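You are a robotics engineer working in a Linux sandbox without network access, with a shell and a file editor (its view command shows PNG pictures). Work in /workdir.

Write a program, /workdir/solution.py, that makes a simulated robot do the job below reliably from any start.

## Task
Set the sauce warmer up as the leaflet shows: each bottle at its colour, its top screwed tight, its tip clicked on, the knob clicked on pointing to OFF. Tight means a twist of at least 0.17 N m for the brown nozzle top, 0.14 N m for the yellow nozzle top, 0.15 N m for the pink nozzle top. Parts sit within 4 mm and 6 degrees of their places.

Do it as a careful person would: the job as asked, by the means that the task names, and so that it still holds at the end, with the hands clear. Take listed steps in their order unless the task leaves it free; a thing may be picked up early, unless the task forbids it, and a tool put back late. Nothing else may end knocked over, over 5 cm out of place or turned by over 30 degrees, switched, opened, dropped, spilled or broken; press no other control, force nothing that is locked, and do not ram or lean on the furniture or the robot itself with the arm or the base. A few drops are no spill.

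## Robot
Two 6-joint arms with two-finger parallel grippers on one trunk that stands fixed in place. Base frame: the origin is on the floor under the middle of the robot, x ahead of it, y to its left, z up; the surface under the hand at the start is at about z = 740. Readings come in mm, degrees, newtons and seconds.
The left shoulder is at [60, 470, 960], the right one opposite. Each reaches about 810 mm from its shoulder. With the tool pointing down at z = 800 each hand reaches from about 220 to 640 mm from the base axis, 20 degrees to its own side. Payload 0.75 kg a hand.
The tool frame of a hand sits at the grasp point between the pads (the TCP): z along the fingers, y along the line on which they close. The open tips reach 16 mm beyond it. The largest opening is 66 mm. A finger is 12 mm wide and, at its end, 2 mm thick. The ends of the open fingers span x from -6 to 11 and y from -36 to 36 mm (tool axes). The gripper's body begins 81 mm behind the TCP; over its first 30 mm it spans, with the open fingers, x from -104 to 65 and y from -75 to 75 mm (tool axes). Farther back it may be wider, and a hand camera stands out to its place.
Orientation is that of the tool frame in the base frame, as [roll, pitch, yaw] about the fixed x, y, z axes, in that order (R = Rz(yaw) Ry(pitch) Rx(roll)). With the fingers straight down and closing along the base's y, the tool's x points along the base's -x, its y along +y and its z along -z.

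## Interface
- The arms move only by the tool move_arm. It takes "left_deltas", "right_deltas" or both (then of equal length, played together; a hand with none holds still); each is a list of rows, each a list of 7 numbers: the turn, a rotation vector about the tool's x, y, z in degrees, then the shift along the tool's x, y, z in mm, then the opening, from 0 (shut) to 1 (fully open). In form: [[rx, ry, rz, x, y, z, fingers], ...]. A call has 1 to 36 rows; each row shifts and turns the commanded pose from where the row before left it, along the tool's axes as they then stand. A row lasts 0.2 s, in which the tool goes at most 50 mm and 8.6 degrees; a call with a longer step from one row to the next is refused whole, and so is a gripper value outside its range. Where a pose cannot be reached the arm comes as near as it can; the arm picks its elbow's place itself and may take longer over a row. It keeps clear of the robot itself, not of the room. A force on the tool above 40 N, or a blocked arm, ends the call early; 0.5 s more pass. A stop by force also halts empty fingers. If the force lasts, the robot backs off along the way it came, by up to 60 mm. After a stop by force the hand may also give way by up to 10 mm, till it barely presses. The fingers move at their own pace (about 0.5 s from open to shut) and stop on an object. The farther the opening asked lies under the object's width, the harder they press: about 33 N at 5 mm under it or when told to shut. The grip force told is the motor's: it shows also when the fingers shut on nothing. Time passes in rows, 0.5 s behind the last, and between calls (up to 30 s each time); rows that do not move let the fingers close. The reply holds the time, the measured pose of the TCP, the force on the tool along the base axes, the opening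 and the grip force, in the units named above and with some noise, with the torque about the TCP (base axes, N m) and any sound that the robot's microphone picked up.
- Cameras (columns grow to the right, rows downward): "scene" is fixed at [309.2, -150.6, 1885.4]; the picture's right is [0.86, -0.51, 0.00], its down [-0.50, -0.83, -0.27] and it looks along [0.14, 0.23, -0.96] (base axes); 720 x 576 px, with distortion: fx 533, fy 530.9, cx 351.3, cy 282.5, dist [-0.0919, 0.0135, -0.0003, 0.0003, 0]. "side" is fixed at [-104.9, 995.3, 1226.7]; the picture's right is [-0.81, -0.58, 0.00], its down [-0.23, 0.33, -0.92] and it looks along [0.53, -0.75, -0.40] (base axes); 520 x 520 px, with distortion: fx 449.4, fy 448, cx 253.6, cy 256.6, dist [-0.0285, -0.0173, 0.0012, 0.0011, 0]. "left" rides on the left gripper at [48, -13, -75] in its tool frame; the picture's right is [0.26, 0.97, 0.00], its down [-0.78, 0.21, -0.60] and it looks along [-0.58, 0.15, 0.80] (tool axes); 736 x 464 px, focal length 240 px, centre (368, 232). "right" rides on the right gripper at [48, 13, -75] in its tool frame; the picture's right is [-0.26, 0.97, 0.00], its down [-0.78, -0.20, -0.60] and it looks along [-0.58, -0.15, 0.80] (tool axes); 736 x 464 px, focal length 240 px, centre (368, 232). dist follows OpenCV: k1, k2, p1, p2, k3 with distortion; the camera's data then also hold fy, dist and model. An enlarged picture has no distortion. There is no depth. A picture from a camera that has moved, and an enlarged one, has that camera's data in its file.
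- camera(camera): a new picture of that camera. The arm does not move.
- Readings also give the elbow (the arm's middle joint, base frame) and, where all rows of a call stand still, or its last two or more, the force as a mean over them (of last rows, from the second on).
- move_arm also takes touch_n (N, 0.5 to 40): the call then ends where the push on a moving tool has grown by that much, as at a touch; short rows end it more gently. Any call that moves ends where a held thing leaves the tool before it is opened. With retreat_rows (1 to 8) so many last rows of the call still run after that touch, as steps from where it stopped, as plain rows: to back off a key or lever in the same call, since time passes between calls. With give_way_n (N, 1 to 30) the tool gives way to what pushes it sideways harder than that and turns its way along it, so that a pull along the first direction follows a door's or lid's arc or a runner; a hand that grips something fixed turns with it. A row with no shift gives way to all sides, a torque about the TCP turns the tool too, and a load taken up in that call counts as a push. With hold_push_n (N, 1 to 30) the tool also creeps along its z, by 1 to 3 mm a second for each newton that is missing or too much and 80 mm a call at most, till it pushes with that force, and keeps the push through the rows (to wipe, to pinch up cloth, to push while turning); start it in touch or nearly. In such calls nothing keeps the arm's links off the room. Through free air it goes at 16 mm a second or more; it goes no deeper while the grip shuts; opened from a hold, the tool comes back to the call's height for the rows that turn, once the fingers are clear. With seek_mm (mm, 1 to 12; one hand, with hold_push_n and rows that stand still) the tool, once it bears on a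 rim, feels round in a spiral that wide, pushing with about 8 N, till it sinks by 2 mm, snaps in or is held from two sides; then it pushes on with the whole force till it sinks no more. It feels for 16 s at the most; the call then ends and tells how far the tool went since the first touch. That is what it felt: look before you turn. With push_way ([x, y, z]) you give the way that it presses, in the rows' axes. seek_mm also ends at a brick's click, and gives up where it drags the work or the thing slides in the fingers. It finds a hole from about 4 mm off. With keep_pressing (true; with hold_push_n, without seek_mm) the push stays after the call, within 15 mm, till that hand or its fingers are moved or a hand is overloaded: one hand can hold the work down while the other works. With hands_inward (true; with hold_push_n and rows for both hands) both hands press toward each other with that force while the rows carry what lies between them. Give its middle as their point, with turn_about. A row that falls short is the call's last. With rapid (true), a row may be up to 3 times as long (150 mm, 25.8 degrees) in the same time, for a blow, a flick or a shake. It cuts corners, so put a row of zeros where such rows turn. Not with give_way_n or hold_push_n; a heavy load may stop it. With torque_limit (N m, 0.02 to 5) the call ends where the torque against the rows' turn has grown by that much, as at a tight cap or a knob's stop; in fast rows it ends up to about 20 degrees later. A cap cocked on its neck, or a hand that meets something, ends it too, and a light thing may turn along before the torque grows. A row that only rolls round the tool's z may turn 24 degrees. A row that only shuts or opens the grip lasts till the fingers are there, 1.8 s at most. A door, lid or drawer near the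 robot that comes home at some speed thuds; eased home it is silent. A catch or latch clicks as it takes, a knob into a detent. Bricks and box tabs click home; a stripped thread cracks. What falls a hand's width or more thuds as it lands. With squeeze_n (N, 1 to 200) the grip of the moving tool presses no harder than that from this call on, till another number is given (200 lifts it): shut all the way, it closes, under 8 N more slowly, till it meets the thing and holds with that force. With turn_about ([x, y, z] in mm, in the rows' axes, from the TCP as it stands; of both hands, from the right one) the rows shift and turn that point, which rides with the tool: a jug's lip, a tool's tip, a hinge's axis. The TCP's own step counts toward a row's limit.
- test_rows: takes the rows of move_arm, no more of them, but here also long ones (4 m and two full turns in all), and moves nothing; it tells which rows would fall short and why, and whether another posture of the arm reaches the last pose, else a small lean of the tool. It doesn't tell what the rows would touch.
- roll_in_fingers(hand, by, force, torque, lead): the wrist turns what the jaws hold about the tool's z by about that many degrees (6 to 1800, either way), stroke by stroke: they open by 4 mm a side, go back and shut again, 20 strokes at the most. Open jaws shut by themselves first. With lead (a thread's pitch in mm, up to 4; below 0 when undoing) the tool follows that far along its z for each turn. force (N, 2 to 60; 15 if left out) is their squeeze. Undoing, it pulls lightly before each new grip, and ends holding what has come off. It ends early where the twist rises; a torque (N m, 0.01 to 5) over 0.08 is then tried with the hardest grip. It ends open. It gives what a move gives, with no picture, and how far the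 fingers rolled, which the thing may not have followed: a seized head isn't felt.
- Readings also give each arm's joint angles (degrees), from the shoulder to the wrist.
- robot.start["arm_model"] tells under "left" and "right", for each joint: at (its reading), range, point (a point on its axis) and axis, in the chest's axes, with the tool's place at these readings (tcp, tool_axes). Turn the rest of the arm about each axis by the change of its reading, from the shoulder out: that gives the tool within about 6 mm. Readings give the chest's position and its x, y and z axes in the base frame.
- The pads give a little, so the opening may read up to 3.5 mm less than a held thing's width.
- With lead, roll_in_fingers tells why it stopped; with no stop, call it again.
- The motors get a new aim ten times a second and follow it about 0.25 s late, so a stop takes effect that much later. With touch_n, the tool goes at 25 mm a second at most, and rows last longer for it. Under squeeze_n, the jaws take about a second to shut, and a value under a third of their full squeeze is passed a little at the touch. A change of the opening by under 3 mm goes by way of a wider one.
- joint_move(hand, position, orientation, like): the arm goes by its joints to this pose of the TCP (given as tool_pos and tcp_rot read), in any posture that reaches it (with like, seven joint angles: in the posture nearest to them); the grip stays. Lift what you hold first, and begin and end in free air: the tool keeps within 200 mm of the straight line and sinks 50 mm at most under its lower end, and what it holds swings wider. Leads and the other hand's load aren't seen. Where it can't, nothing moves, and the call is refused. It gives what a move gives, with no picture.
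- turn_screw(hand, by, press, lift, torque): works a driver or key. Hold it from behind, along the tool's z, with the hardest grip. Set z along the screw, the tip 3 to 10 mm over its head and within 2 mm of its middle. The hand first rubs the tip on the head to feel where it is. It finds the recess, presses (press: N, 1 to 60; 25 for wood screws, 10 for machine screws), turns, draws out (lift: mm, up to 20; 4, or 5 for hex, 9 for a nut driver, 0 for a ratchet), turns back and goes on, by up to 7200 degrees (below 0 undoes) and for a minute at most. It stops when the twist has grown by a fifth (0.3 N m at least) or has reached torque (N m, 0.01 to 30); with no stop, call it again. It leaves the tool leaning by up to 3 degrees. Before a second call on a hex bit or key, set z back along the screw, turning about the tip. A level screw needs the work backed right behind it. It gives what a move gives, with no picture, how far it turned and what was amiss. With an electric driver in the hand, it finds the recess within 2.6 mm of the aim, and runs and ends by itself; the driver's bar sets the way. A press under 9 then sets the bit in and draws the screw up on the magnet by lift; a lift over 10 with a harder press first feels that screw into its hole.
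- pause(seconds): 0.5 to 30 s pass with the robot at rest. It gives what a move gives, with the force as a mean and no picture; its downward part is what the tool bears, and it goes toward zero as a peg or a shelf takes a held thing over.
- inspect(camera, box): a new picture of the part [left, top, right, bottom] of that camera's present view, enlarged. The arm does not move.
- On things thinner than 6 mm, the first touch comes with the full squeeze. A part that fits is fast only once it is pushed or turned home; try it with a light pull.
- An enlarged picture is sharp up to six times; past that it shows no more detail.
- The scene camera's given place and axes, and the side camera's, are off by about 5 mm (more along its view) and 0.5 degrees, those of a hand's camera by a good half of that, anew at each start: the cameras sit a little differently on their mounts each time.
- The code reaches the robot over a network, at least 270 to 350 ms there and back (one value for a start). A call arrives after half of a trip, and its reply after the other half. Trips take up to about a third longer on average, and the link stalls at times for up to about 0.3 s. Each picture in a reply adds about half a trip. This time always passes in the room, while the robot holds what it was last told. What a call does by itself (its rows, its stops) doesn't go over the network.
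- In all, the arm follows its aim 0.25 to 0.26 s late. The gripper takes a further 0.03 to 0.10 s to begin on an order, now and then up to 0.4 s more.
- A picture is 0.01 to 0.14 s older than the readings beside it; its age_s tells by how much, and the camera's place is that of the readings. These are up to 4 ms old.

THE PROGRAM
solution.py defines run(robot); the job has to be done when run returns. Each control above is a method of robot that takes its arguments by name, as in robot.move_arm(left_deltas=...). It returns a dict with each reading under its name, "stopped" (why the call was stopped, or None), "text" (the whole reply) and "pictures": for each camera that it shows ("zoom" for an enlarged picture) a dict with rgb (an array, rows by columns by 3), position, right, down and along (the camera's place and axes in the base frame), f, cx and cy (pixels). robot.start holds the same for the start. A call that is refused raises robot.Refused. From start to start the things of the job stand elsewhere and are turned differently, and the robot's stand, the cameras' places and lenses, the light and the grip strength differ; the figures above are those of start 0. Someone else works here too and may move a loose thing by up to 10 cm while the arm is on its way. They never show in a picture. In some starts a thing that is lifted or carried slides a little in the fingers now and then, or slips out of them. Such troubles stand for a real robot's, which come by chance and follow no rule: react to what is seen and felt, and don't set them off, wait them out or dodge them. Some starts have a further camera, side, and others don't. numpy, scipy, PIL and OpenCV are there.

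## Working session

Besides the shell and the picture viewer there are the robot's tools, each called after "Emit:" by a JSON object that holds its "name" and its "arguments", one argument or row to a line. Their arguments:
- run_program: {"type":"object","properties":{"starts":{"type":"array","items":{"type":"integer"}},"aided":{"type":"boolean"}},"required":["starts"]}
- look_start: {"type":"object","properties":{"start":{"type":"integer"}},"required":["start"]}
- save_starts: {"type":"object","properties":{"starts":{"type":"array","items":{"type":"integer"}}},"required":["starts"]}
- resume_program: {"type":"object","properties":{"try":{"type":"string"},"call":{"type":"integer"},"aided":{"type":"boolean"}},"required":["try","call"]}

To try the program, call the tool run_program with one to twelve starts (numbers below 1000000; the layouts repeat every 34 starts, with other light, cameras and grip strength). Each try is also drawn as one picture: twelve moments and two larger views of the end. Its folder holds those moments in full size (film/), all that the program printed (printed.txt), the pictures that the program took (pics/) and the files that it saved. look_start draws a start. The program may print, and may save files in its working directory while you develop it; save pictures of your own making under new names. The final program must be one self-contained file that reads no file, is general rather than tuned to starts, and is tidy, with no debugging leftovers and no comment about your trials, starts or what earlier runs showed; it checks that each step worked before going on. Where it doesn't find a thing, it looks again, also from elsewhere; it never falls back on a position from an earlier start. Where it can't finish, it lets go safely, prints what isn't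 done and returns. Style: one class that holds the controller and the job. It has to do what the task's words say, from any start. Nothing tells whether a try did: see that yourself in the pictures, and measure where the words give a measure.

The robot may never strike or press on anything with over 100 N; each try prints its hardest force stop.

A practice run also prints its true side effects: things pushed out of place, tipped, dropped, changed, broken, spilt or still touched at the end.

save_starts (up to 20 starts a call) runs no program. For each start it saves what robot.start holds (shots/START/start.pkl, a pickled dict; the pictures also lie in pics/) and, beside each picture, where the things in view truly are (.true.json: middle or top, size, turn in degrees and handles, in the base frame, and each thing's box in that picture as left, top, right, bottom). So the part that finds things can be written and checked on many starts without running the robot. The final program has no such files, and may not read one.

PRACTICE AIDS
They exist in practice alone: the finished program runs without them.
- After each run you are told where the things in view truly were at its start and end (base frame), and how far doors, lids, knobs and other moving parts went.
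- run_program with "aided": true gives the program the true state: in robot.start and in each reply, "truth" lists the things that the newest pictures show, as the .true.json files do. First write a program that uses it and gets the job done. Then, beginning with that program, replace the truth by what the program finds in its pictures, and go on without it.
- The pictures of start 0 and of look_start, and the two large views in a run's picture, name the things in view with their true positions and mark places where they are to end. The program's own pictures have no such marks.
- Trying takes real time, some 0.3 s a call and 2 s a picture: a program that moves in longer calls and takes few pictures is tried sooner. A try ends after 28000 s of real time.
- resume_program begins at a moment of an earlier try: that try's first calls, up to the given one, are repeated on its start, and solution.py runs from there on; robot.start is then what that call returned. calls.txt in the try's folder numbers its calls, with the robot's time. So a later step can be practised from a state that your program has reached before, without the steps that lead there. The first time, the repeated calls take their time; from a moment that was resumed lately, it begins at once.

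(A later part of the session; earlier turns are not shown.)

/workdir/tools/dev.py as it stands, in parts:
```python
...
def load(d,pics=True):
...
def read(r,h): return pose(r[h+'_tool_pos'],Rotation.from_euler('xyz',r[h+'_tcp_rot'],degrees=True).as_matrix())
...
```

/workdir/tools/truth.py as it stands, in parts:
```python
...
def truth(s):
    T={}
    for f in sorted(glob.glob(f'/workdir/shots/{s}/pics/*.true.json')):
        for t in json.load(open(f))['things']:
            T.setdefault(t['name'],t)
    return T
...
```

```bash
cd /workdir && cat src/f_look.py tools/dev.py tools/devjob.py tools/truth.py tools/mont.py solution.py
```

```text
from e_ctrl import *  #DEV
class SauceWarmerJob(SauceWarmerJob):  #DEV

    # ------------------------------------------------------------------ looking
    def look(self, camera, around=None):
        """A new view; `around` (points in the base frame) asks for an enlarged one of them."""
        if around is None:
            picture = self.robot.camera(camera=camera)["pictures"][camera]
        else:
            whole = make_view(self.robot.start["pictures"][camera], 1)
            whole.camera, whole.read = camera, self.joints(camera) - self.offsets[camera]
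            size = np.array(whole.image.shape[1::-1])
            pixels = np.clip(project(whole, apply(inv(self.eye(whole)), around)), 0, size)
            half = size / 2 * np.clip(np.max((np.ptp(pixels, axis=0) + 24) / size), 1 / 5, 0.95)
            middle = np.clip((pixels.min(0) + pixels.max(0)) / 2, half, size - half)
            box = [int(v) for v in np.r_[middle - half, middle + half]]
            picture = self.robot.inspect(camera=camera, box=box)["pictures"]["zoom"]
        view = make_view(picture, self.white[camera])
        view.camera, view.read = camera, None
        if camera in HANDS:
            view.read = inverse(camera, view.told @ inv(MOUNT[camera]))
            view.fingers = fingers_shape(self.opening(camera))
        view.free = free_mask(view, self.own_fingers(view))
        return view

    def mount(self, camera):
        return nudged(MOUNT[camera], self.mounts[camera], np.zeros(3))

    def eye(self, view):
        """Where the camera truly was."""
        if view.camera in HANDS:
            return forward(view.camera, view.read + self.offsets[view.camera]) @ self.mount(view.camera)
        return nudged(view.told, self.mounts[view.camera], np.zeros(3))

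    def own_fingers(self, view):
        return [(view.fingers, inv(self.mount(view.camera)), 1.5)] if view.camera in HANDS else []

    def blockers(self, view, name):
        """All that may hide a part in this view, in the camera's frame."""
        back = inv(self.eye(view))
        found = self.own_fingers(view)
        found += [(shape_of(other), back @ T, -0.5 if other in self.fitted + ["housing"] else 1.5)
                  for other, T in self.where.items() if other != name]
        if self.held.get(view.camera, (name,))[0] != name:
            other, grip = self.held[view.camera]
            found.append((shape_of(other), inv(self.mount(view.camera)) @ grip, 1.5))
        return found

    def rate_places(self, name, views, places, step, exact):
        """How well the part, standing at each place (x, y, yaw), fits all the views together."""
        total, weights = np.zeros(len(places)), np.zeros(len(places))
        for view in views:
            eye = self.eye(view)
            blockers = self.blockers(view, name) if exact else None
            if shape_of(name).profile.size and not exact:
                places = np.c_[places[:, :2], np.arctan2(*(eye[:2, 3] - places[:, :2]).T[::-1])]
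            poses = np.float32(inv(eye)) @ upright(places)
            pixels = project(view, placed_at(poses, shape_of(name).middle[None])[:, 0])
            inside = np.abs(pixels / view.image.shape[1::-1] - 0.5).max(1) < 0.6
            inside = np.flatnonzero(inside | (exact and inside.any()))
            for first in range(0, len(inside), 8000):
                some = inside[first:first + 8000]
                score, shown = rate(view, name, poses[some], step, blockers)
                total[some] += score * shown ** 2
                weights[some] += shown ** 2
        return total / (weights + 0.15 + 0.04 * len(views))

    def search(self, name, views, area=TABLE_AREA):
        """The likeliest pose of a part that stands on the table within an area, and its score."""
        body = shape_of(name)
        step = float(np.clip(body.radius / 3.5, 4, 12 if body.radius > 150 else 10))
        turn = 1.3 * step / body.radius
        yaws = [0.0] if body.profile.size else np.arange(0, body.period, turn)
        if name == "leaflet":
            yaws = np.arange(-120 * DEG, -60 * DEG, turn)
        places = np.stack(np.meshgrid(*(np.arange(*span, step) for span in area), yaws), -1).reshape(-1, 3)
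        for other, T in self.where.items():
            if other != name:
                feet = apply(inv(T), level(places, TABLE))
                span = np.abs(shape_of(other).corners).max(0) * (0.8 if shape_of(other).profile.size else 1)
                places = places[np.any(np.abs(feet) > span, axis=1)]
        scores = self.rate_places(name, views, places, step, False)
        near = np.linspace(-1, 1, 7)
        turns = (np.arange(-15, 16) * 12 * DEG if name == "knob"
                 else near * turn if body.period else [0.0])
        best = (0.0, None)
        for _ in range(6):
            place = places[scores.argmax()]
            same = np.linalg.norm(places[:, :2] - place[:2], axis=1) < 3 * step
            scores[same & (np.abs(wrap(places[:, 2] - place[2], body.period or 1)) < 3 * turn)] = -1
            close = place + grid(near * step, near * step, turns)
            rated = self.rate_places(name, views, close, step / 2.5, True)
            if rated.max() > best[0]:
                best = (float(rated.max()), upright(close)[rated.argmax()].astype(float))
        self.trace("search", name, round(best[0], 2), best[1])  #DEV
        return best

    # ------------------------------------------------------------------ survey and calibration
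    def calibrate(self, sightings, fingers):
        """Finds the joints' offsets, the cameras' mounts and the parts' places that agree best with
        the sightings (view, part, its fit) and with where each hand's camera sees its fingers."""
        names = sorted({name for _, name, _ in sightings})
        places = {name: self.where[name] for name in names}
        noise = np.diag(np.r_[[0.15 * DEG] * 3, [0.5] * 3] ** 2)

        def root(information):
            values, vectors = np.linalg.eigh(np.linalg.solve(np.eye(6) + information @ noise, information))
            return (vectors * np.sqrt(np.maximum(values, 0))).T

        roots = [root(fit.information) for _, _, fit in sightings]
        finger_roots = {hand: 3 * root(fit.information) for hand, fit in fingers.items()}
        offset = np.radians([1.2, 0.6, 0.8, 3, 1.5, 3])
        mount = np.r_[[0.2 * DEG] * 3, [2.5] * 3]
        scale = np.r_[offset, offset, mount, mount, [0.4 * DEG] * 3, 4, 4, 8,
                      np.tile([0.3, 30, 30], len(names))]

        def misfit(fit, expected, about):
            D = inv(fit.pose) @ expected
            return np.r_[(D[[2, 0, 1], [1, 2, 0]] - D[[1, 2, 0], [2, 0, 1]]) / 2, apply(D, about) - about]

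        def residuals(x):
            values = x * scale
            self.offsets = dict(zip(HANDS, values[:12].reshape(2, 6)))
            self.mounts = dict(zip(HANDS + ("scene",), values[12:30].reshape(3, 6)))
            for name, (yaw, dx, dy) in zip(names, values[30:].reshape(-1, 3)):
                turn = rot_z(yaw if shape_of(name).period else 0)
                self.where[name] = places[name] @ pose([dx, dy, 0], turn)
            backs = {id(view): view for view, _, _ in sightings}
            backs = {key: inv(self.eye(view)) for key, view in backs.items()}
            misses = [R @ misfit(fit, backs[id(view)] @ self.where[name], shape_of(name).middle)
                      for R, (view, name, fit) in zip(roots, sightings)]
            misses += [finger_roots[hand] @ misfit(fit, inv(self.mount(hand)), fit.about)
                       for hand, fit in fingers.items()]
            misses = np.array(misses)
            sizes = np.sum(misses ** 2, axis=1, keepdims=True) / 9 + 1e-9
            return np.r_[(misses * np.sqrt(np.log1p(sizes) / sizes)).ravel(), x]

        start = np.concatenate(list(self.offsets.values()) + list(self.mounts.values())
                               + [np.zeros(3 * len(names))]) / scale
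        result = least_squares(residuals, start, method="lm", max_nfev=25 * len(start), ftol=1e-4)
        residuals(result.x)
        self.trace("calibrate", len(sightings), round(result.cost, 1), *[np.degrees(v) for v in self.offsets.values()], *[v[3:] for v in self.mounts.values()])  #DEV

    def fit_fingers(self, views):
        """Where the open fingers stand in a hand's camera: they alone stay sharp in the mean picture."""
        view = SimpleNamespace(**{**vars(views[0]), "image": sum(v.image for v in views) / len(views)})
        nominal = inv(MOUNT[view.camera])
        fits = [fit_edges(view, view.fingers, nominal @ pose(shift), np.r_[[0.25 * DEG] * 3, 4, 4, 4],
                          6, prior=nominal) for shift in grid((-3, 0, 3), (-3, 0, 3), (0,))]
        fit = max(fits, key=lambda f: f.support)
        fit.about = view.fingers.middle
        back = nominal @ inv(fit.pose)
        self.mounts[view.camera] = np.r_[rotvec(back[:3, :3]), back[:3, 3]]
        self.trace("fingers", view.camera, fit.support, back[:3, 3])  #DEV
        return fit

    def first_sighting(self, view):
        """Finds the housing in the view of a hand whose true turn isn't known yet."""
        tool = forward(view.camera, view.read)
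        turns = Rotation.from_rotvec(grid(*[np.arange(-9, 9.1, 1.2) * DEG] * 2, np.arange(-9, 10, 1.5) * DEG))
        poses = np.tile(np.eye(4), (len(turns), 1, 1))
        poses[:, :3, :3] = turns.as_matrix()
        poses[len(poses) // 2] = np.eye(4)
        poses = inv(self.mount(view.camera)) @ poses @ (inv(tool) @ self.where["housing"])
        score, shown = rate(view, "housing", poses, 7, self.own_fingers(view))
        fits = [fit_edges(view, SHAPES["housing"], poses[k], np.r_[[0.05] * 3, [15] * 3], 7,
                          self.own_fingers(view)) for k in np.argsort(-score * shown ** 0.3)[:16:2]]
        return max(fits, key=lambda f: f.support)

    def sightings(self, views, names, reach):
        found = []
        for view, name in itertools.product(views, names):
            T = inv(self.eye(view)) @ self.where[name]
            if T[2, 3] > 50 and shape_of(name).radius * view.f > 7 * np.linalg.norm(T[:3, 3]):
                fit = fit_edges(view, shape_of(name), T, np.r_[[reach * 0.3 * DEG] * 3, [reach] * 3],
                                reach, self.blockers(view, name))
                if fit.support > 0.5 and fit.share > 0.5:
                    found.append((view, name, fit))
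        return found

    def vantage(self, hand, point, distance_from, swing=0.0, lowest=0.0):
        """A clear pose from which the hand's camera sees a point, as nearly from above as may be."""
        heading = math.atan2(*(point - SHOULDER[hand])[1::-1])
        for back, tilt in itertools.product(distance_from + np.arange(0, 400, 50), range(0, 56, 8)):
            R = tool_down(heading + swing, tilt * DEG, heading)
            T = pose(point - back * R[:, 2], R)
            q = self.reach(hand, T, 35)
            if (q is not None and T[2, 3] > lowest
                    and self.clearance(self.arm_balls(hand, q, FULL_OPENING, self.held.get(hand))) > 25):
                return T
        raise RuntimeError(f"the {hand} hand finds no place to look from")

    def tour(self, hand, shift=(0, 0, 0)):
        """Views of the hand's half of the table."""
        side = 1 if hand == "left" else -1
        middle = 70 if hand == "left" else -20
        views = []
        for x, y, z, heading, tilt in ((330, 20, 1030, -25, 0), (400, 0, 1060, -5, 24),
                                       (490, 130, 1070, -75, 14), (430, 250, 1070, 0, 26),
                                       (480, 340, 1050, 50, 4), (340, 290, 1030, 0, 0)):
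            y += middle + (110 if hand == "left" and y > 200 else 0)
            self.travel(hand, pose(np.array([x, side * y, z]) + shift,
                                   tool_down(side * heading * DEG, tilt * DEG)))
            views.append(self.look(hand))
        return views

    def survey(self):
        """Finds all parts, and with them the errors of the arms' readings and the cameras' mounts."""
        for hand in HANDS:
            self.travel(hand, PARK[hand])
        views = [self.look("scene")]
        score, housing = self.search("housing", views)
        self.where["housing"] = housing
        fingers, first = {}, self.sightings(views, ["housing"], 6)
        for hand in HANDS[::-1]:
            own = []
            for swing, back in ((-30, 230), (25, 260)):
                self.travel(hand, self.vantage(hand, apply(housing, [0, 0, 84]), back, swing * DEG, 1020))
                own.append(self.look(hand))
            own += self.tour(hand)
            fingers[hand] = self.fit_fingers(own)
            for view in own:
                view.free = free_mask(view, self.own_fingers(view))
            fits = [(view, "housing", self.first_sighting(view)) for view in own[:4]]
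            self.trace("first", hand, np.array([[f.support, f.share] for _, _, f in fits]).ravel())  #DEV
            first += [entry for entry in fits if entry[2].support > 0.5 and entry[2].share > 0.4]
            views += own
        self.calibrate(first, fingers)
        large = ["leaflet", "plate", "pan"] + [f"{colour} bottle" for colour in COLOURS[::-1]]
        middling = [f"{colour} top" for colour in COLOURS[::-1]] + ["knob"]
        for names, reach in ((large, 7), (middling, 4), ([f"{c} tip" for c in COLOURS[::-1]], 0)):
            for name in names:
                score, T = self.search(name, views)
                if score > 0.25:
                    self.where[name] = T
            if reach:
                self.calibrate(self.sightings(views, list(self.where), reach), fingers)
        self.views = views  #DEV
import sys,pickle,time,atexit
sys.path.insert(0,'/workdir/src')
from a_kin import *
class Log:
    def __init__(s,robot):
        s.r=robot;s.start=robot.start;s.Refused=robot.Refused;s.f=open('log.pkl','wb');s.n=0;s.put('start',{},robot.start)
    def put(s,n,k,r):
        r=dict(r)
        if r.get('pictures'): r['pictures']={c:{a:(b if a!='rgb' else cv2.imencode('.png',b)[1]) for a,b in p.items()} for c,p in r['pictures'].items()}
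        pickle.dump((n,k,r),s.f);s.f.flush()
    def note(s,**k): pickle.dump(('note',k,{}),s.f);s.f.flush()
    def __getattr__(s,n):
        def f(**k):
            s.n+=1
            r=getattr(s.r,n)(**k);s.put(n,k,r);return r
        return f
def load(d,pics=True):
    f=open(d+'/log.pkl','rb');L=[]
    while 1:
        try: n,k,r=pickle.load(f)
        except Exception: break
        if pics:
            for p in (r.get('pictures') or {}).values(): p['rgb']=cv2.imdecode(p['rgb'],1)
        L.append((n,k,r))
    return L
def read(r,h): return pose(r[h+'_tool_pos'],Rotation.from_euler('xyz',r[h+'_tcp_rot'],degrees=True).as_matrix())
class Simple:
    def __init__(s,robot):
        s.r=Log(robot);s.last=robot.start;s.cmd={h:read(robot.start,h) for h in HANDS};s.g={h:1 for h in HANDS}
    def go(s,h,T,**k):
        a=inverse(h,s.cmd[h]);b=inverse(h,T)
        n=1
        while 1:
            P=[s.cmd[h]]+[forward(h,a+(b-a)*i/n) for i in range(1,n+1)]
            D=[inv(P[i])@P[i+1] for i in range(n)]
            rows=np.array([[*np.degrees(rotvec(d[:3,:3])),*d[:3,3],s.g[h]] for d in D])
            if np.linalg.norm(rows[:,:3],axis=1).max()<8.3 and np.linalg.norm(rows[:,3:6],axis=1).max()<40: break
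            n+=1
        rows=rows.tolist()+[[0]*6+[s.g[h]]]*2
        for i in range(0,len(rows),36):
            s.last=s.r.move_arm(**{h+'_deltas':rows[i:i+36]},**k)
            if s.last['stopped']: print('STOP',s.last['stopped'])
        s.cmd[h]=T;s.r.note(hand=h,cmd=T)
        return s.last
import sys; sys.path.insert(0,'/workdir/tools')
from dev import *
import glob,importlib,os
M=importlib.import_module(os.path.basename(sorted(glob.glob('/workdir/src/[a-z]_*.py'))[-1])[:-3])
globals().update({k:v for k,v in vars(M).items() if not k.startswith('__') and k!='run'})
np.set_printoptions(precision=1,suppress=True,linewidth=250)
TN={'warmer housing':'housing','water pan':'pan','bottle plate':'plate','thermostat knob':'knob','leaflet':'leaflet'}
for c in COLOURS: TN.update({c+' squeeze bottle':c+' bottle',c+' nozzle top':c+' top',c+' tip cap':c+' tip'})
def fmt(a):
    if isinstance(a,np.ndarray):
        if a.shape==(4,4): return '<%.1f %.1f %.1f y%.1f t%.1f>'%(*a[:3,3],yaw_of(a)/DEG,math.acos(min(1,abs(a[2,2])))/DEG)
        return '['+' '.join('%.*f'%(2 if abs(a).max()<1.5 else 1,x) for x in a.ravel())+']' if a.size else '[]'
    return '%.2f'%a if isinstance(a,(float,np.floating)) else str(a)
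class Dev(SauceWarmerJob):
    def trace(s,*a): print('%4d %6.1f'%(getattr(s.robot,'n',0),s.reading['clock']),*map(fmt,a),flush=True)
    def save(s,tag):
        pickle.dump(({k:v for k,v in vars(s).items() if k not in('robot','views')},s.robot.n,s.robot.start),open(f'state_{tag}.pkl'.replace(' ','_'),'wb'));s.trace('SAVED',tag)
    @classmethod
    def resume(c,robot,path):
        d,n,st=pickle.load(open(path,'rb'));s=c.__new__(c);vars(s).update(d);s.robot=Log(robot);s.robot.n=n;s.robot.start=st
        print('resumed',path,robot.start.get('clock'),s.reading['clock']);return s
    def compare(s,things):
        out=[]
        for t in things:
            n=TN[t['name']]
            if n not in s.where: out.append(n+' MISSING');continue
            T=s.where[n];b=shape_of(n);d=apply(T,b.middle)-t['centre']
            out.append(n[:2]+n.split()[-1][:3]+'(%.0f,%.0f'%tuple(d[:2])+(',%.0fd'%(wrap(yaw_of(T)-t['yaw']*DEG,b.period)/DEG) if b.period else '')+')')
        print('ERR',*out)
import json,glob,pickle
def truth(s):
    T={}
    for f in sorted(glob.glob(f'/workdir/shots/{s}/pics/*.true.json')):
        for t in json.load(open(f))['things']:
            T.setdefault(t['name'],t)
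    return T
def start(s): return pickle.load(open(f'/workdir/shots/{s}/start.pkl','rb'))
import sys,cv2,numpy as np
def mont(ims,cols,out,scale=1.0,labels=None):
    ims=[cv2.imread(i) if isinstance(i,str) else i for i in ims]
    ims=[cv2.resize(i,None,fx=scale,fy=scale,interpolation=cv2.INTER_AREA if scale<1 else cv2.INTER_CUBIC) for i in ims]
    h=max(i.shape[0] for i in ims);w=max(i.shape[1] for i in ims)
    rows=(len(ims)+cols-1)//cols
    M=np.zeros((rows*h,cols*w,3),np.uint8)
    for k,i in enumerate(ims):
        if i.ndim==2: i=cv2.cvtColor(i,cv2.COLOR_GRAY2BGR)
        i=i.copy()
        if labels: cv2.putText(i,str(labels[k]),(4,18),0,0.6,(0,255,255),2)
        M[k//cols*h:k//cols*h+i.shape[0],k%cols*w:k%cols*w+i.shape[1]]=i
    cv2.imwrite(out,M)
if __name__=='__main__':
    import os
    fs=sys.argv[4:]
    mont(fs,int(sys.argv[2]),sys.argv[1],float(sys.argv[3]),[os.path.basename(f)[:-4] for f in fs])
import sys; sys.path.insert(0,'/workdir/tools')
from devjob import *
def run(robot):
    from truth import truth
    j=Dev(Log(robot));t=time.time();j.survey();j.save('survey')
    j.compare(truth(int(os.getcwd().split('start')[-1])%34).values());print(time.time()-t,time.process_time())
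```

View /workdir/start0/pics/000_scene.png

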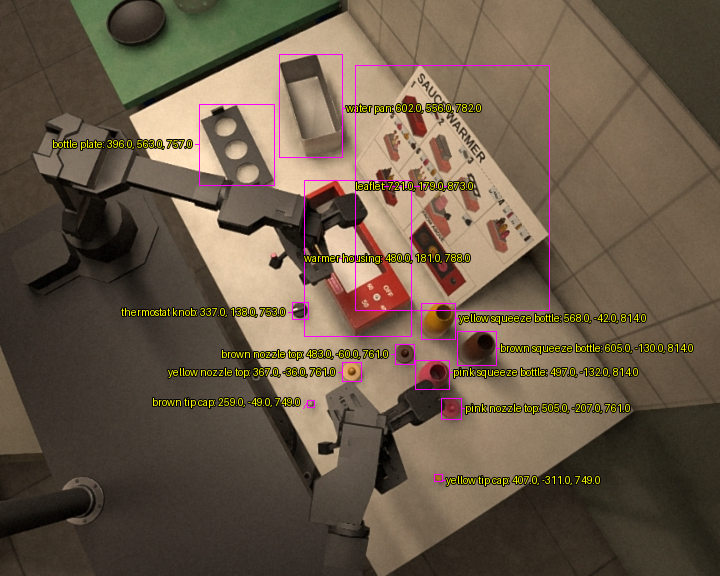

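```bash
cd /workdir && python3 - <<'E'
s=open('src/f_look.py').read()
s=s.replace('''        middle = 70 if hand == "left" else -20
''','').replace('''y += middle + (110''','''y += 70 + (110''')
open('src/f_look.py','w').write(s)
E
python3 -c "
import sys; sys.path.insert(0,'tools')
from truth import *
for k,v in truth(0).items(): print(k,v)
" | head -5
```

```text
warmer housing {'name': 'warmer housing', 'centre': [480.0, 181.0, 788.0], 'size': [312.0, 134.0, 96.0], 'yaw': -91.0, 'tilt': 0, 'foot_top_z': [740.0, 835.0], 'box': [216, 106, 525, 271]}
water pan {'name': 'water pan', 'centre': [602.0, 556.0, 782.0], 'size': [224.0, 94.0, 84.0], 'yaw': -104.0, 'tilt': 0, 'foot_top_z': [740.0, 824.0], 'box': [491, 259, 614, 328]}
bottle plate {'name': 'bottle plate', 'centre': [396.0, 563.0, 757.0], 'size': [232.0, 98.0, 33.0], 'yaw': -94.0, 'tilt': 0, 'foot_top_z': [740.0, 773.0], 'box': [555, 121, 736, 229]}
brown squeeze bottle {'name': 'brown squeeze bottle', 'centre': [605.0, -130.0, 814.0], 'size': [52.0, 52.0, 149.0], 'yaw': 21.0, 'tilt': 0, 'foot_top_z': [740.0, 889.0], 'box': [77, 273, 123, 302]}
yellow squeeze bottle {'name': 'yellow squeeze bottle', 'centre': [568.0, -42.0, 814.0], 'size': [52.0, 52.0, 149.0], 'yaw': 8.0, 'tilt': 0, 'foot_top_z': [740.0, 889.0], 'box': [120, 271, 167, 294]}
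```

Emit:
{"name": "run_program", "arguments": {
  "starts": [0,27]
}}

```text
start 0: the program ran to its end; ended at 78 s after 36 calls; force stops 0; side effects: none; picture: runs/006_start0/film.png
truly, at the start (base frame, mm): warmer housing middle [480.0, 181.0, 788.0], turned -91.0 degrees; water pan middle [602.0, 556.0, 782.0], turned -104.0 degrees; bottle plate middle [396.0, 563.0, 757.0], turned -94.0 degrees; brown squeeze bottle middle [605.0, -130.0, 814.0], turned 21.0 degrees; yellow squeeze bottle middle [568.0, -42.0, 814.0], turned 8.0 degrees; pink squeeze bottle middle [497.0, -132.0, 814.0], turned -178.0 degrees; brown nozzle top middle [483.0, -60.0, 761.0], turned -94.0 degrees; brown tip cap middle [259.0, -49.0, 749.0], turned 19.0 degrees; yellow nozzle top middle [367.0, -36.0, 761.0], turned 70.0 degrees; yellow tip cap middle [407.0, -311.0, 749.0], turned -104.0 degrees; pink nozzle top middle [505.0, -207.0, 761.0], turned -98.0 degrees; pink tip cap middle [347.0, 275.0, 749.0], turned 74.0 degrees; thermostat knob middle [337.0, 138.0, 753.0], turned 79.0 degrees; leaflet middle [721.0, 179.0, 873.0], turned -90.0 degrees
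truly, at the end (base frame, mm): warmer housing middle [480.0, 181.0, 788.0], turned -91.0 degrees; water pan middle [602.0, 556.0, 782.0], turned -104.0 degrees; bottle plate middle [396.0, 563.0, 757.0], turned -94.0 degrees; brown squeeze bottle middle [605.0, -130.0, 814.0], turned 21.0 degrees; yellow squeeze bottle middle [568.0, -42.0, 814.0], turned 8.0 degrees; pink squeeze bottle middle [497.0, -132.0, 814.0], turned -178.0 degrees; brown nozzle top middle [483.0, -60.0, 761.0], turned -94.0 degrees; brown tip cap middle [259.0, -49.0, 749.0], turned 19.0 degrees; yellow nozzle top middle [367.0, -36.0, 761.0], turned 70.0 degrees; yellow tip cap middle [407.0, -311.0, 749.0], turned -104.0 degrees; pink nozzle top middle [505.0, -207.0, 761.0], turned -98.0 degrees; pink tip cap middle [347.0, 275.0, 749.0], turned 74.0 degrees; thermostat knob middle [337.0, 138.0, 753.0], turned 79.0 degrees
   3    7.7 search housing 0.62 <485.0 168.0 740.0 y-90.9 t0.0>
  19   42.0 fingers right 0.87 [2.6 1.1 2.2]
  19   42.0 first right [0.80 0.95 0.79 0.75 0.83 0.23 0.93 0.42]
  36   77.2 fingers left 0.87 [-1.9 -1.3 0.7]
  36   77.2 first left [0.94 0.64 0.85 1.00 0.87 0.90 0.85 0.94]
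  36   77.2 calibrate 8 12.30 [-0.3 0.3 -0.3 0.1 -0.2 2.8] [0.5 0.2 -0.2 -2.0 0.2 1.1] [-2.0 -1.4 0.7] [2.7 1.1 2.2] [-2.6 0.1 -0.3]
  36   77.2 search leaflet 0.56 <725.0 176.0 740.0 y-90.3 t0.0>
  36   77.2 search plate 0.54 <398.3 560.0 740.0 y84.8 t0.0>
  36   77.2 search pan 0.50 <605.0 553.3 740.0 y76.1 t0.0>
  36   77.2 search pink bottle 0.51 <496.3 -133.3 740.0 y0.0 t0.0>
  36   77.2 search yellow bottle 0.55 <567.9 -44.5 740.0 y0.0 t0.0>
  36   77.2 search brown bottle 0.55 <602.4 -133.3 740.0 y0.0 t0.0>
  36   77.2 calibrate 62 125.80 [-0.1 0.3 -0.3 -0.0 -0.1 2.9] [0.7 0.3 -0.4 -2.3 0.2 1.1] [-2.2 -1.4 0.8] [2.8 1.2 2.3] [-4.5 -0.1 2.1]
  36   77.2 search pink top 0.63 <505.5 -209.4 740.0 y0.0 t0.0>
  36   77.2 search yellow top 0.65 <367.1 -36.9 740.0 y0.0 t0.0>
  36   77.2 search brown top 0.62 <484.6 -61.6 740.0 y0.0 t0.0>
  36   77.2 search knob 0.57 <337.7 136.9 740.0 y72.0 t0.0>
  36   77.2 calibrate 90 106.50 [-0.0 0.2 -0.2 -0.0 -0.1 2.8] [0.8 0.2 -0.3 -2.3 0.0 1.1] [-2.2 -1.4 0.8] [2.9 1.1 2.4] [-4.4 0.1 2.7]
  36   77.2 search pink tip 0.58 <349.0 274.7 740.0 y0.0 t0.0>
  36   77.2 search yellow tip 0.58 <407.7 -312.0 740.0 y0.0 t0.0>
  36   77.2 search brown tip 0.47 <259.7 -50.7 740.0 y0.0 t0.0>
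  36   77.2 SAVED survey
ERR hohou(1,-1,0d) papan(2,-1,-0d) plpla(2,-1,-0d) brbot(1,-2) yebot(1,-1) pibot(1,-2) brtop(1,-1) brtip(1,-2) yetop(0,-1) yetip(1,-1) pitop(0,-1) pitip(2,-0) knkno(1,-1,-6d) lelea(2,-1,0d)
85.5901517868042 29.372227938

start 27: the program ran to its end; ended at 77 s after 36 calls; force stops 0; side effects: none; picture: runs/006_start27/film.png
truly, at the start (base frame, mm): warmer housing middle [432.0, 193.0, 788.0], turned -176.0 degrees; water pan middle [628.0, 524.0, 782.0], turned -21.0 degrees; bottle plate middle [396.0, 483.0, 757.0], turned -80.0 degrees; brown squeeze bottle middle [684.0, -300.0, 814.0], turned -89.0 degrees; yellow squeeze bottle middle [477.0, 37.0, 814.0], turned 2.0 degrees; pink squeeze bottle middle [674.0, -147.0, 814.0], turned 29.0 degrees; brown nozzle top middle [453.0, -99.0, 761.0], turned 128.0 degrees; brown tip cap middle [314.0, -158.0, 749.0], turned 46.0 degrees; yellow nozzle top middle [554.0, -223.0, 761.0], turned 88.0 degrees; yellow tip cap middle [320.0, -53.0, 749.0], turned -40.0 degrees; pink nozzle top middle [359.0, -291.0, 761.0], turned 64.0 degrees; pink tip cap middle [599.0, -135.0, 749.0], turned 151.0 degrees; thermostat knob middle [362.0, 44.0, 753.0], turned 156.0 degrees; leaflet middle [746.0, 122.0, 873.0], turned -91.0 degrees
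truly, at the end (base frame, mm): warmer housing middle [432.0, 193.0, 788.0], turned -176.0 degrees; water pan middle [628.0, 524.0, 782.0], turned -21.0 degrees; bottle plate middle [396.0, 483.0, 757.0], turned -80.0 degrees; brown squeeze bottle middle [684.0, -300.0, 814.0], turned -89.0 degrees; yellow squeeze bottle middle [477.0, 37.0, 814.0], turned 2.0 degrees; pink squeeze bottle middle [674.0, -147.0, 814.0], turned 29.0 degrees; brown nozzle top middle [453.0, -99.0, 761.0], turned 128.0 degrees; brown tip cap middle [314.0, -158.0, 749.0], turned 46.0 degrees; yellow nozzle top middle [554.0, -223.0, 761.0], turned 88.0 degrees; yellow tip cap middle [320.0, -53.0, 749.0], turned -40.0 degrees; pink nozzle top middle [359.0, -291.0, 761.0], turned 64.0 degrees; pink tip cap middle [599.0, -135.0, 749.0], turned 151.0 degrees; thermostat knob middle [362.0, 44.0, 753.0], turned 156.0 degrees
   3    7.8 search housing 0.47 <433.0 192.0 740.0 y-177.1 t0.0>
  19   41.7 fingers right 0.86 [-1.5 -0.7 0.4]
  19   41.7 first right [0.79 0.84 0.77 0.94 0.63 0.43 0.90 0.48]
  36   76.0 fingers left 0.85 [1.4 -0.4 -2.0]
  36   76.0 first left [0.92 0.89 0.87 0.83 0.84 0.79 0.91 0.68]
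  36   76.0 calibrate 9 26.70 [0.7 0.0 0.2 -1.8 0.6 2.7] [-1.6 -0.5 0.1 3.8 1.8 -0.3] [1.2 -0.4 -1.9] [-1.49 -0.69 0.48] [-0.2 -0.1 1.8]
  36   76.0 search leaflet 0.56 <749.0 120.0 740.0 y-91.6 t0.0>
  36   76.0 search plate 0.52 <395.0 476.7 740.0 y100.6 t0.0>
  36   76.0 search pan 0.50 <628.3 520.0 740.0 y158.4 t0.0>
  36   76.0 search pink bottle 0.57 <673.9 -148.1 740.0 y0.0 t0.0>
  36   76.0 search yellow bottle 0.56 <476.6 36.9 740.0 y0.0 t0.0>
  36   76.0 search brown bottle 0.53 <681.3 -301.0 740.0 y0.0 t0.0>
  36   76.0 calibrate 62 151.30 [0.8 0.3 -0.2 -1.9 1.2 2.7] [-1.5 -0.4 0.0 4.1 1.7 -0.2] [1.1 -0.5 -1.8] [-1.8 -0.4 0.5] [-2.4 -0.2 0.4]
  36   76.0 search pink top 0.61 <353.9 -289.0 740.0 y0.0 t0.0>
  36   76.0 search yellow top 0.59 <551.0 -222.6 740.0 y0.0 t0.0>
  36   76.0 search brown top 0.53 <450.5 -99.5 740.0 y0.0 t0.0>
  36   76.0 search knob 0.58 <360.2 43.6 740.0 y-24.0 t0.0>
  36   76.0 calibrate 87 138.90 [0.9 0.2 -0.1 -1.9 1.1 2.7] [-1.4 -0.3 -0.1 4.0 1.6 -0.1] [1.2 -0.6 -1.8] [-2.9 0.4 0.8] [-1.4 -1.7 -0.3]
  36   76.0 search pink tip 0.61 <597.0 -134.7 740.0 y0.0 t0.0>
  36   76.0 search yellow tip 0.58 <318.3 -50.7 740.0 y0.0 t0.0>
  36   76.0 search brown tip 0.41 <311.7 -158.7 740.0 y0.0 t0.0>
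  36   76.0 SAVED survey
ERR hohou(-2,2,-0d) papan(-3,1,0d) plpla(-3,0,-0d) brbot(-1,1) yebot(-2,1) pibot(-2,2) brtop(-2,1) brtip(-2,-1) yetop(-2,1) yetip(-2,2) pitop(-3,2) pitip(-2,0) knkno(-2,1,180d) lelea(-1,2,0d)
91.64212894439697 34.207634509
```

View /workdir/runs/006_start27/film.png

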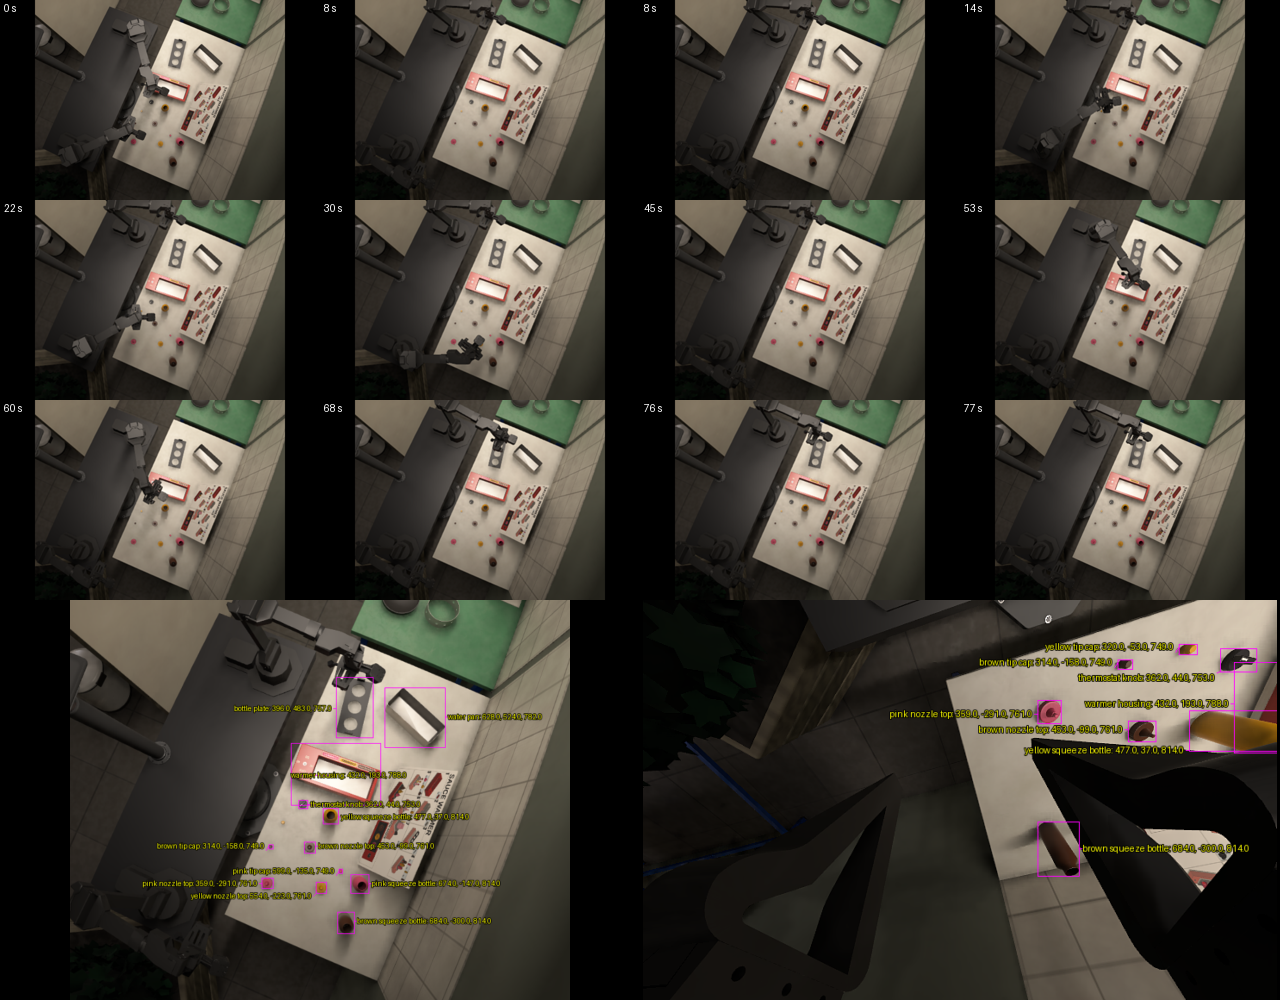

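```bash
cd /workdir && python3 - <<'E'
s=open('tools/devjob.py').read()
s=s.replace("""*map(fmt,a),flush=True)""","""*map(fmt,a),flush=True,file=open('trace.txt','a') if os.getcwd()!='/workdir' else None)""")
open('tools/devjob.py','w').write(s)
E
ls runs/006_start27 runs/006_start27/pics | head -60; cat runs/006_start27/calls.txt | tail -5 | cut -c1-300; du -sh runs; df -h /workdir | tail -1
```

```text
runs/006_start27:
calls.txt
film
film.png
log.pkl
pics
printed.txt
solution.py
state_survey.pkl

runs/006_start27/pics:
000_left.json
000_left.png
000_right.json
000_right.png
000_scene.json
000_scene.png
000_side.json
000_side.png
004_scene.json
004_scene.png
007_right.json
007_right.png
009_right.json
009_right.png
012_right.json
012_right.png
014_right.json
014_right.png
017_right.json
017_right.png
019_right.json
019_right.png
022_right.json
022_right.png
024_right.json
024_right.png
028_left.json
028_left.png
031_left.json
031_left.png
033_left.json
033_left.png
036_left.json
036_left.png
038_left.json
038_left.png
041_left.json
041_left.png
043_left.json
043_left.png
046_left.json
046_left.png
32 68.5 s camera
33 72.0 s move_arm
34 72.3 s camera
35 76.0 s move_arm
36 76.3 s camera
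310M	runs
/dev/vda        252G  2.0G   80G   3% /
```

```bash
cd /workdir && cat > /tmp/t1.py <<'E'
import sys; sys.path.insert(0,'/workdir/tools')
from devjob import *
L=load('runs/006_start0',False)
for n,k,r in L[:3]:
    print(n,r['text'][:1500])
# accuracy of travel end points
for n,k,r in L:
    if n=='move_arm':
        h='left' if 'left_deltas' in k else 'right'
        print(h,len(k[h+'_deltas']),r[h+'_tool_pos'],r[h+'_tcp_rot'],r[h+'_wrist_force'])
E
python3 /tmp/t1.py
```

```text
start clock: 0.0
left_tool_pos: [386.3, 159.7, 983.5]
left_tcp_rot: [179.5, -0.6, 179.9]
left_wrist_force: [0.7, -0.4, -0.2]
left_torque: [0.03, 0.01, -0.02]
left_opening: 66.0
left_gripper_force: 0.1
left_joint angles: [43.5, 19.3, 0.0, 78.4, 0.1, 83.1, 43.4]
left_elbow: [172.9, 362.9, 1222.9]
right_tool_pos: [314.6, -162.7, 1056.1]
right_tcp_rot: [-179.5, -0.4, 180.0]
right_wrist_force: [-0.5, -0.4, 0.5]
right_torque: [0.03, -0.03, -0.02]
right_opening: 66.0
right_gripper_force: 0.0
right_joint angles: [50.3, 8.2, 0.0, 80.3, 0.0, 92.2, 50.2]
right_elbow: [125.0, -392.0, 1248.1]
chest position: [-0.1, 0.2, 960.0]
chest axes: [[1.0, 0.0, 0.0], [0.0, 1.0, 0.0], [0.0, 0.0, 1.0]]
move_arm clock: 4.2
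left_tool_pos: [268.0, 521.1, 1092.3]
left_tcp_rot: [179.8, 0.7, 180.0]
left_wrist_force: [8.8, 1.1, 5.7]
left_mean force: [8.8, 1.09, 4.91]
left_torque: [0.13, -0.24, 0.04]
left_opening: 66.0
left_gripper_force: 0.0
left_joint angles: [-13.8, -27.6, 0.0, 110.2, 0.0, 96.7, -13.8]
left_elbow: [-24.0, 449.0, 1254.0]
right_tool_pos: [314.5, -162.6, 1056.2]
right_tcp_rot: [-179.5, -0.5, 180.0]
right_wrist_force: [-2.1, -1.8, -1.3]
right_mean force: [-1.67, -1.24, -1.62]
right_torque: [0.1, -0.15, 0.0]
right_opening: 66.0
right_gripper_force: 0.0
right_joint angles: [50.3, 8.2, 0.0, 80.3, 0.1, 92.2, 50.2]
right_elbow: [125.0, -392.0, 1248.1]
left joints allow a turn about the tool's z of: [160.0, -190.0]
chest position: [-0.1, 0.2, 960.0]
chest axes: [[1.0, 0.0, 0.0], [0.0, 1.0, 0.0], [0.0, 0.0, 1.0]]
move_arm clock: 7.7
left_tool_pos: [267.0, 521.2, 1091.8]
left_tcp_rot: [179.9, 0.6, -179.9]
left_wrist_force: [8.4, 1.9, 3.2]
left_mean force: [7.44, 0.64, 3.85]
left_torque: [0.1, -0.19, 0.04]
left_opening: 66.0
left_gripper_force: 0.1
left_joint angles: [-13.8, -27.6, 0.0, 110.3, 0.0, 96.7, -13.8]
left_elbow: [-23.9, 449.0, 1252.9]
right_tool_pos: [269.6, -470.6, 1091.4]
right_tcp_rot: [179.9, 0.7, 179.9]
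right_wrist_force: [9.5, 0.4, 4.8]
right_mean force: [8.54, 1.19, 4.89]
right_torque: [-0.01, -0.28, -0.02]
right_opening: 66.0
right_gripper_force: 0.1
right_joint angles: [-0.2, -28.4, 0.0, 110.9, 0.1, 96.8, -0.1]
right_elbow: [-30.0, -469.8, 1252.2]
right joints allow a turn about the tool's z of: [170.0, -170.0]
chest position: [-0.1, 0.2, 960.0]
chest axes: [[1.0, 0.0, 0.0], [0.0, 1.0, 0.0], [0.0, 0.0, 1.0]]
left 16 [268.0, 521.1, 1092.3] [179.8, 0.7, 180.0] [8.8, 1.1, 5.7]
right 13 [269.6, -470.6, 1091.4] [179.9, 0.7, 179.9] [9.5, 0.4, 4.8]
right 19 [385.5, 19.0, 1032.6] [157.4, 33.0, -160.9] [-6.2, -9.2, -1.9]
right 12 [391.9, 28.3, 1022.1] [-160.2, 35.6, -91.9] [-6.0, -10.2, -1.5]
right 14 [328.6, -89.4, 1025.5] [-180.0, -0.4, -154.9] [-1.3, -0.5, -7.5]
right 9 [401.1, -70.7, 1064.8] [179.8, 23.9, -175.1] [-8.6, -14.6, -6.2]
right 14 [489.3, -201.0, 1070.0] [-179.9, 14.1, -105.1] [-16.5, -7.1, -9.3]
right 15 [429.2, -320.0, 1070.9] [179.4, 26.1, 179.6] [8.6, 3.5, 0.4]
right 12 [479.9, -409.2, 1049.1] [179.8, 4.0, 130.0] [-14.5, -1.6, -6.4]
right 12 [340.4, -361.3, 1033.1] [-179.9, 0.2, -179.9] [10.8, 3.1, 4.4]
right 9 [269.4, -468.2, 1089.4] [179.9, 0.4, -179.9] [9.2, 0.8, 4.2]
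left 16 [464.1, 187.2, 1047.2] [176.6, 6.5, 114.5] [-14.7, 11.5, -7.8]
left 12 [456.1, 188.1, 1078.1] [-176.7, 6.9, 169.8] [1.5, -0.6, -4.6]
left 9 [328.4, 90.2, 1033.4] [180.0, 0.5, 155.4] [2.8, -5.6, 6.0]
left 9 [401.3, 69.1, 1058.6] [180.0, 23.6, 174.8] [-9.8, 15.1, -6.1]
left 14 [491.8, 200.5, 1070.9] [179.8, 14.1, 105.0] [-6.7, 3.0, -3.0]
left 15 [426.6, 431.9, 1073.0] [-179.6, 26.4, -179.9] [10.5, -1.7, 5.4]
left 12 [481.6, 518.2, 1045.6] [179.9, 3.5, -129.8] [-14.5, -1.8, -7.1]
left 12 [339.8, 470.9, 1032.7] [179.6, 0.7, 179.9] [10.7, 0.7, 4.2]
```

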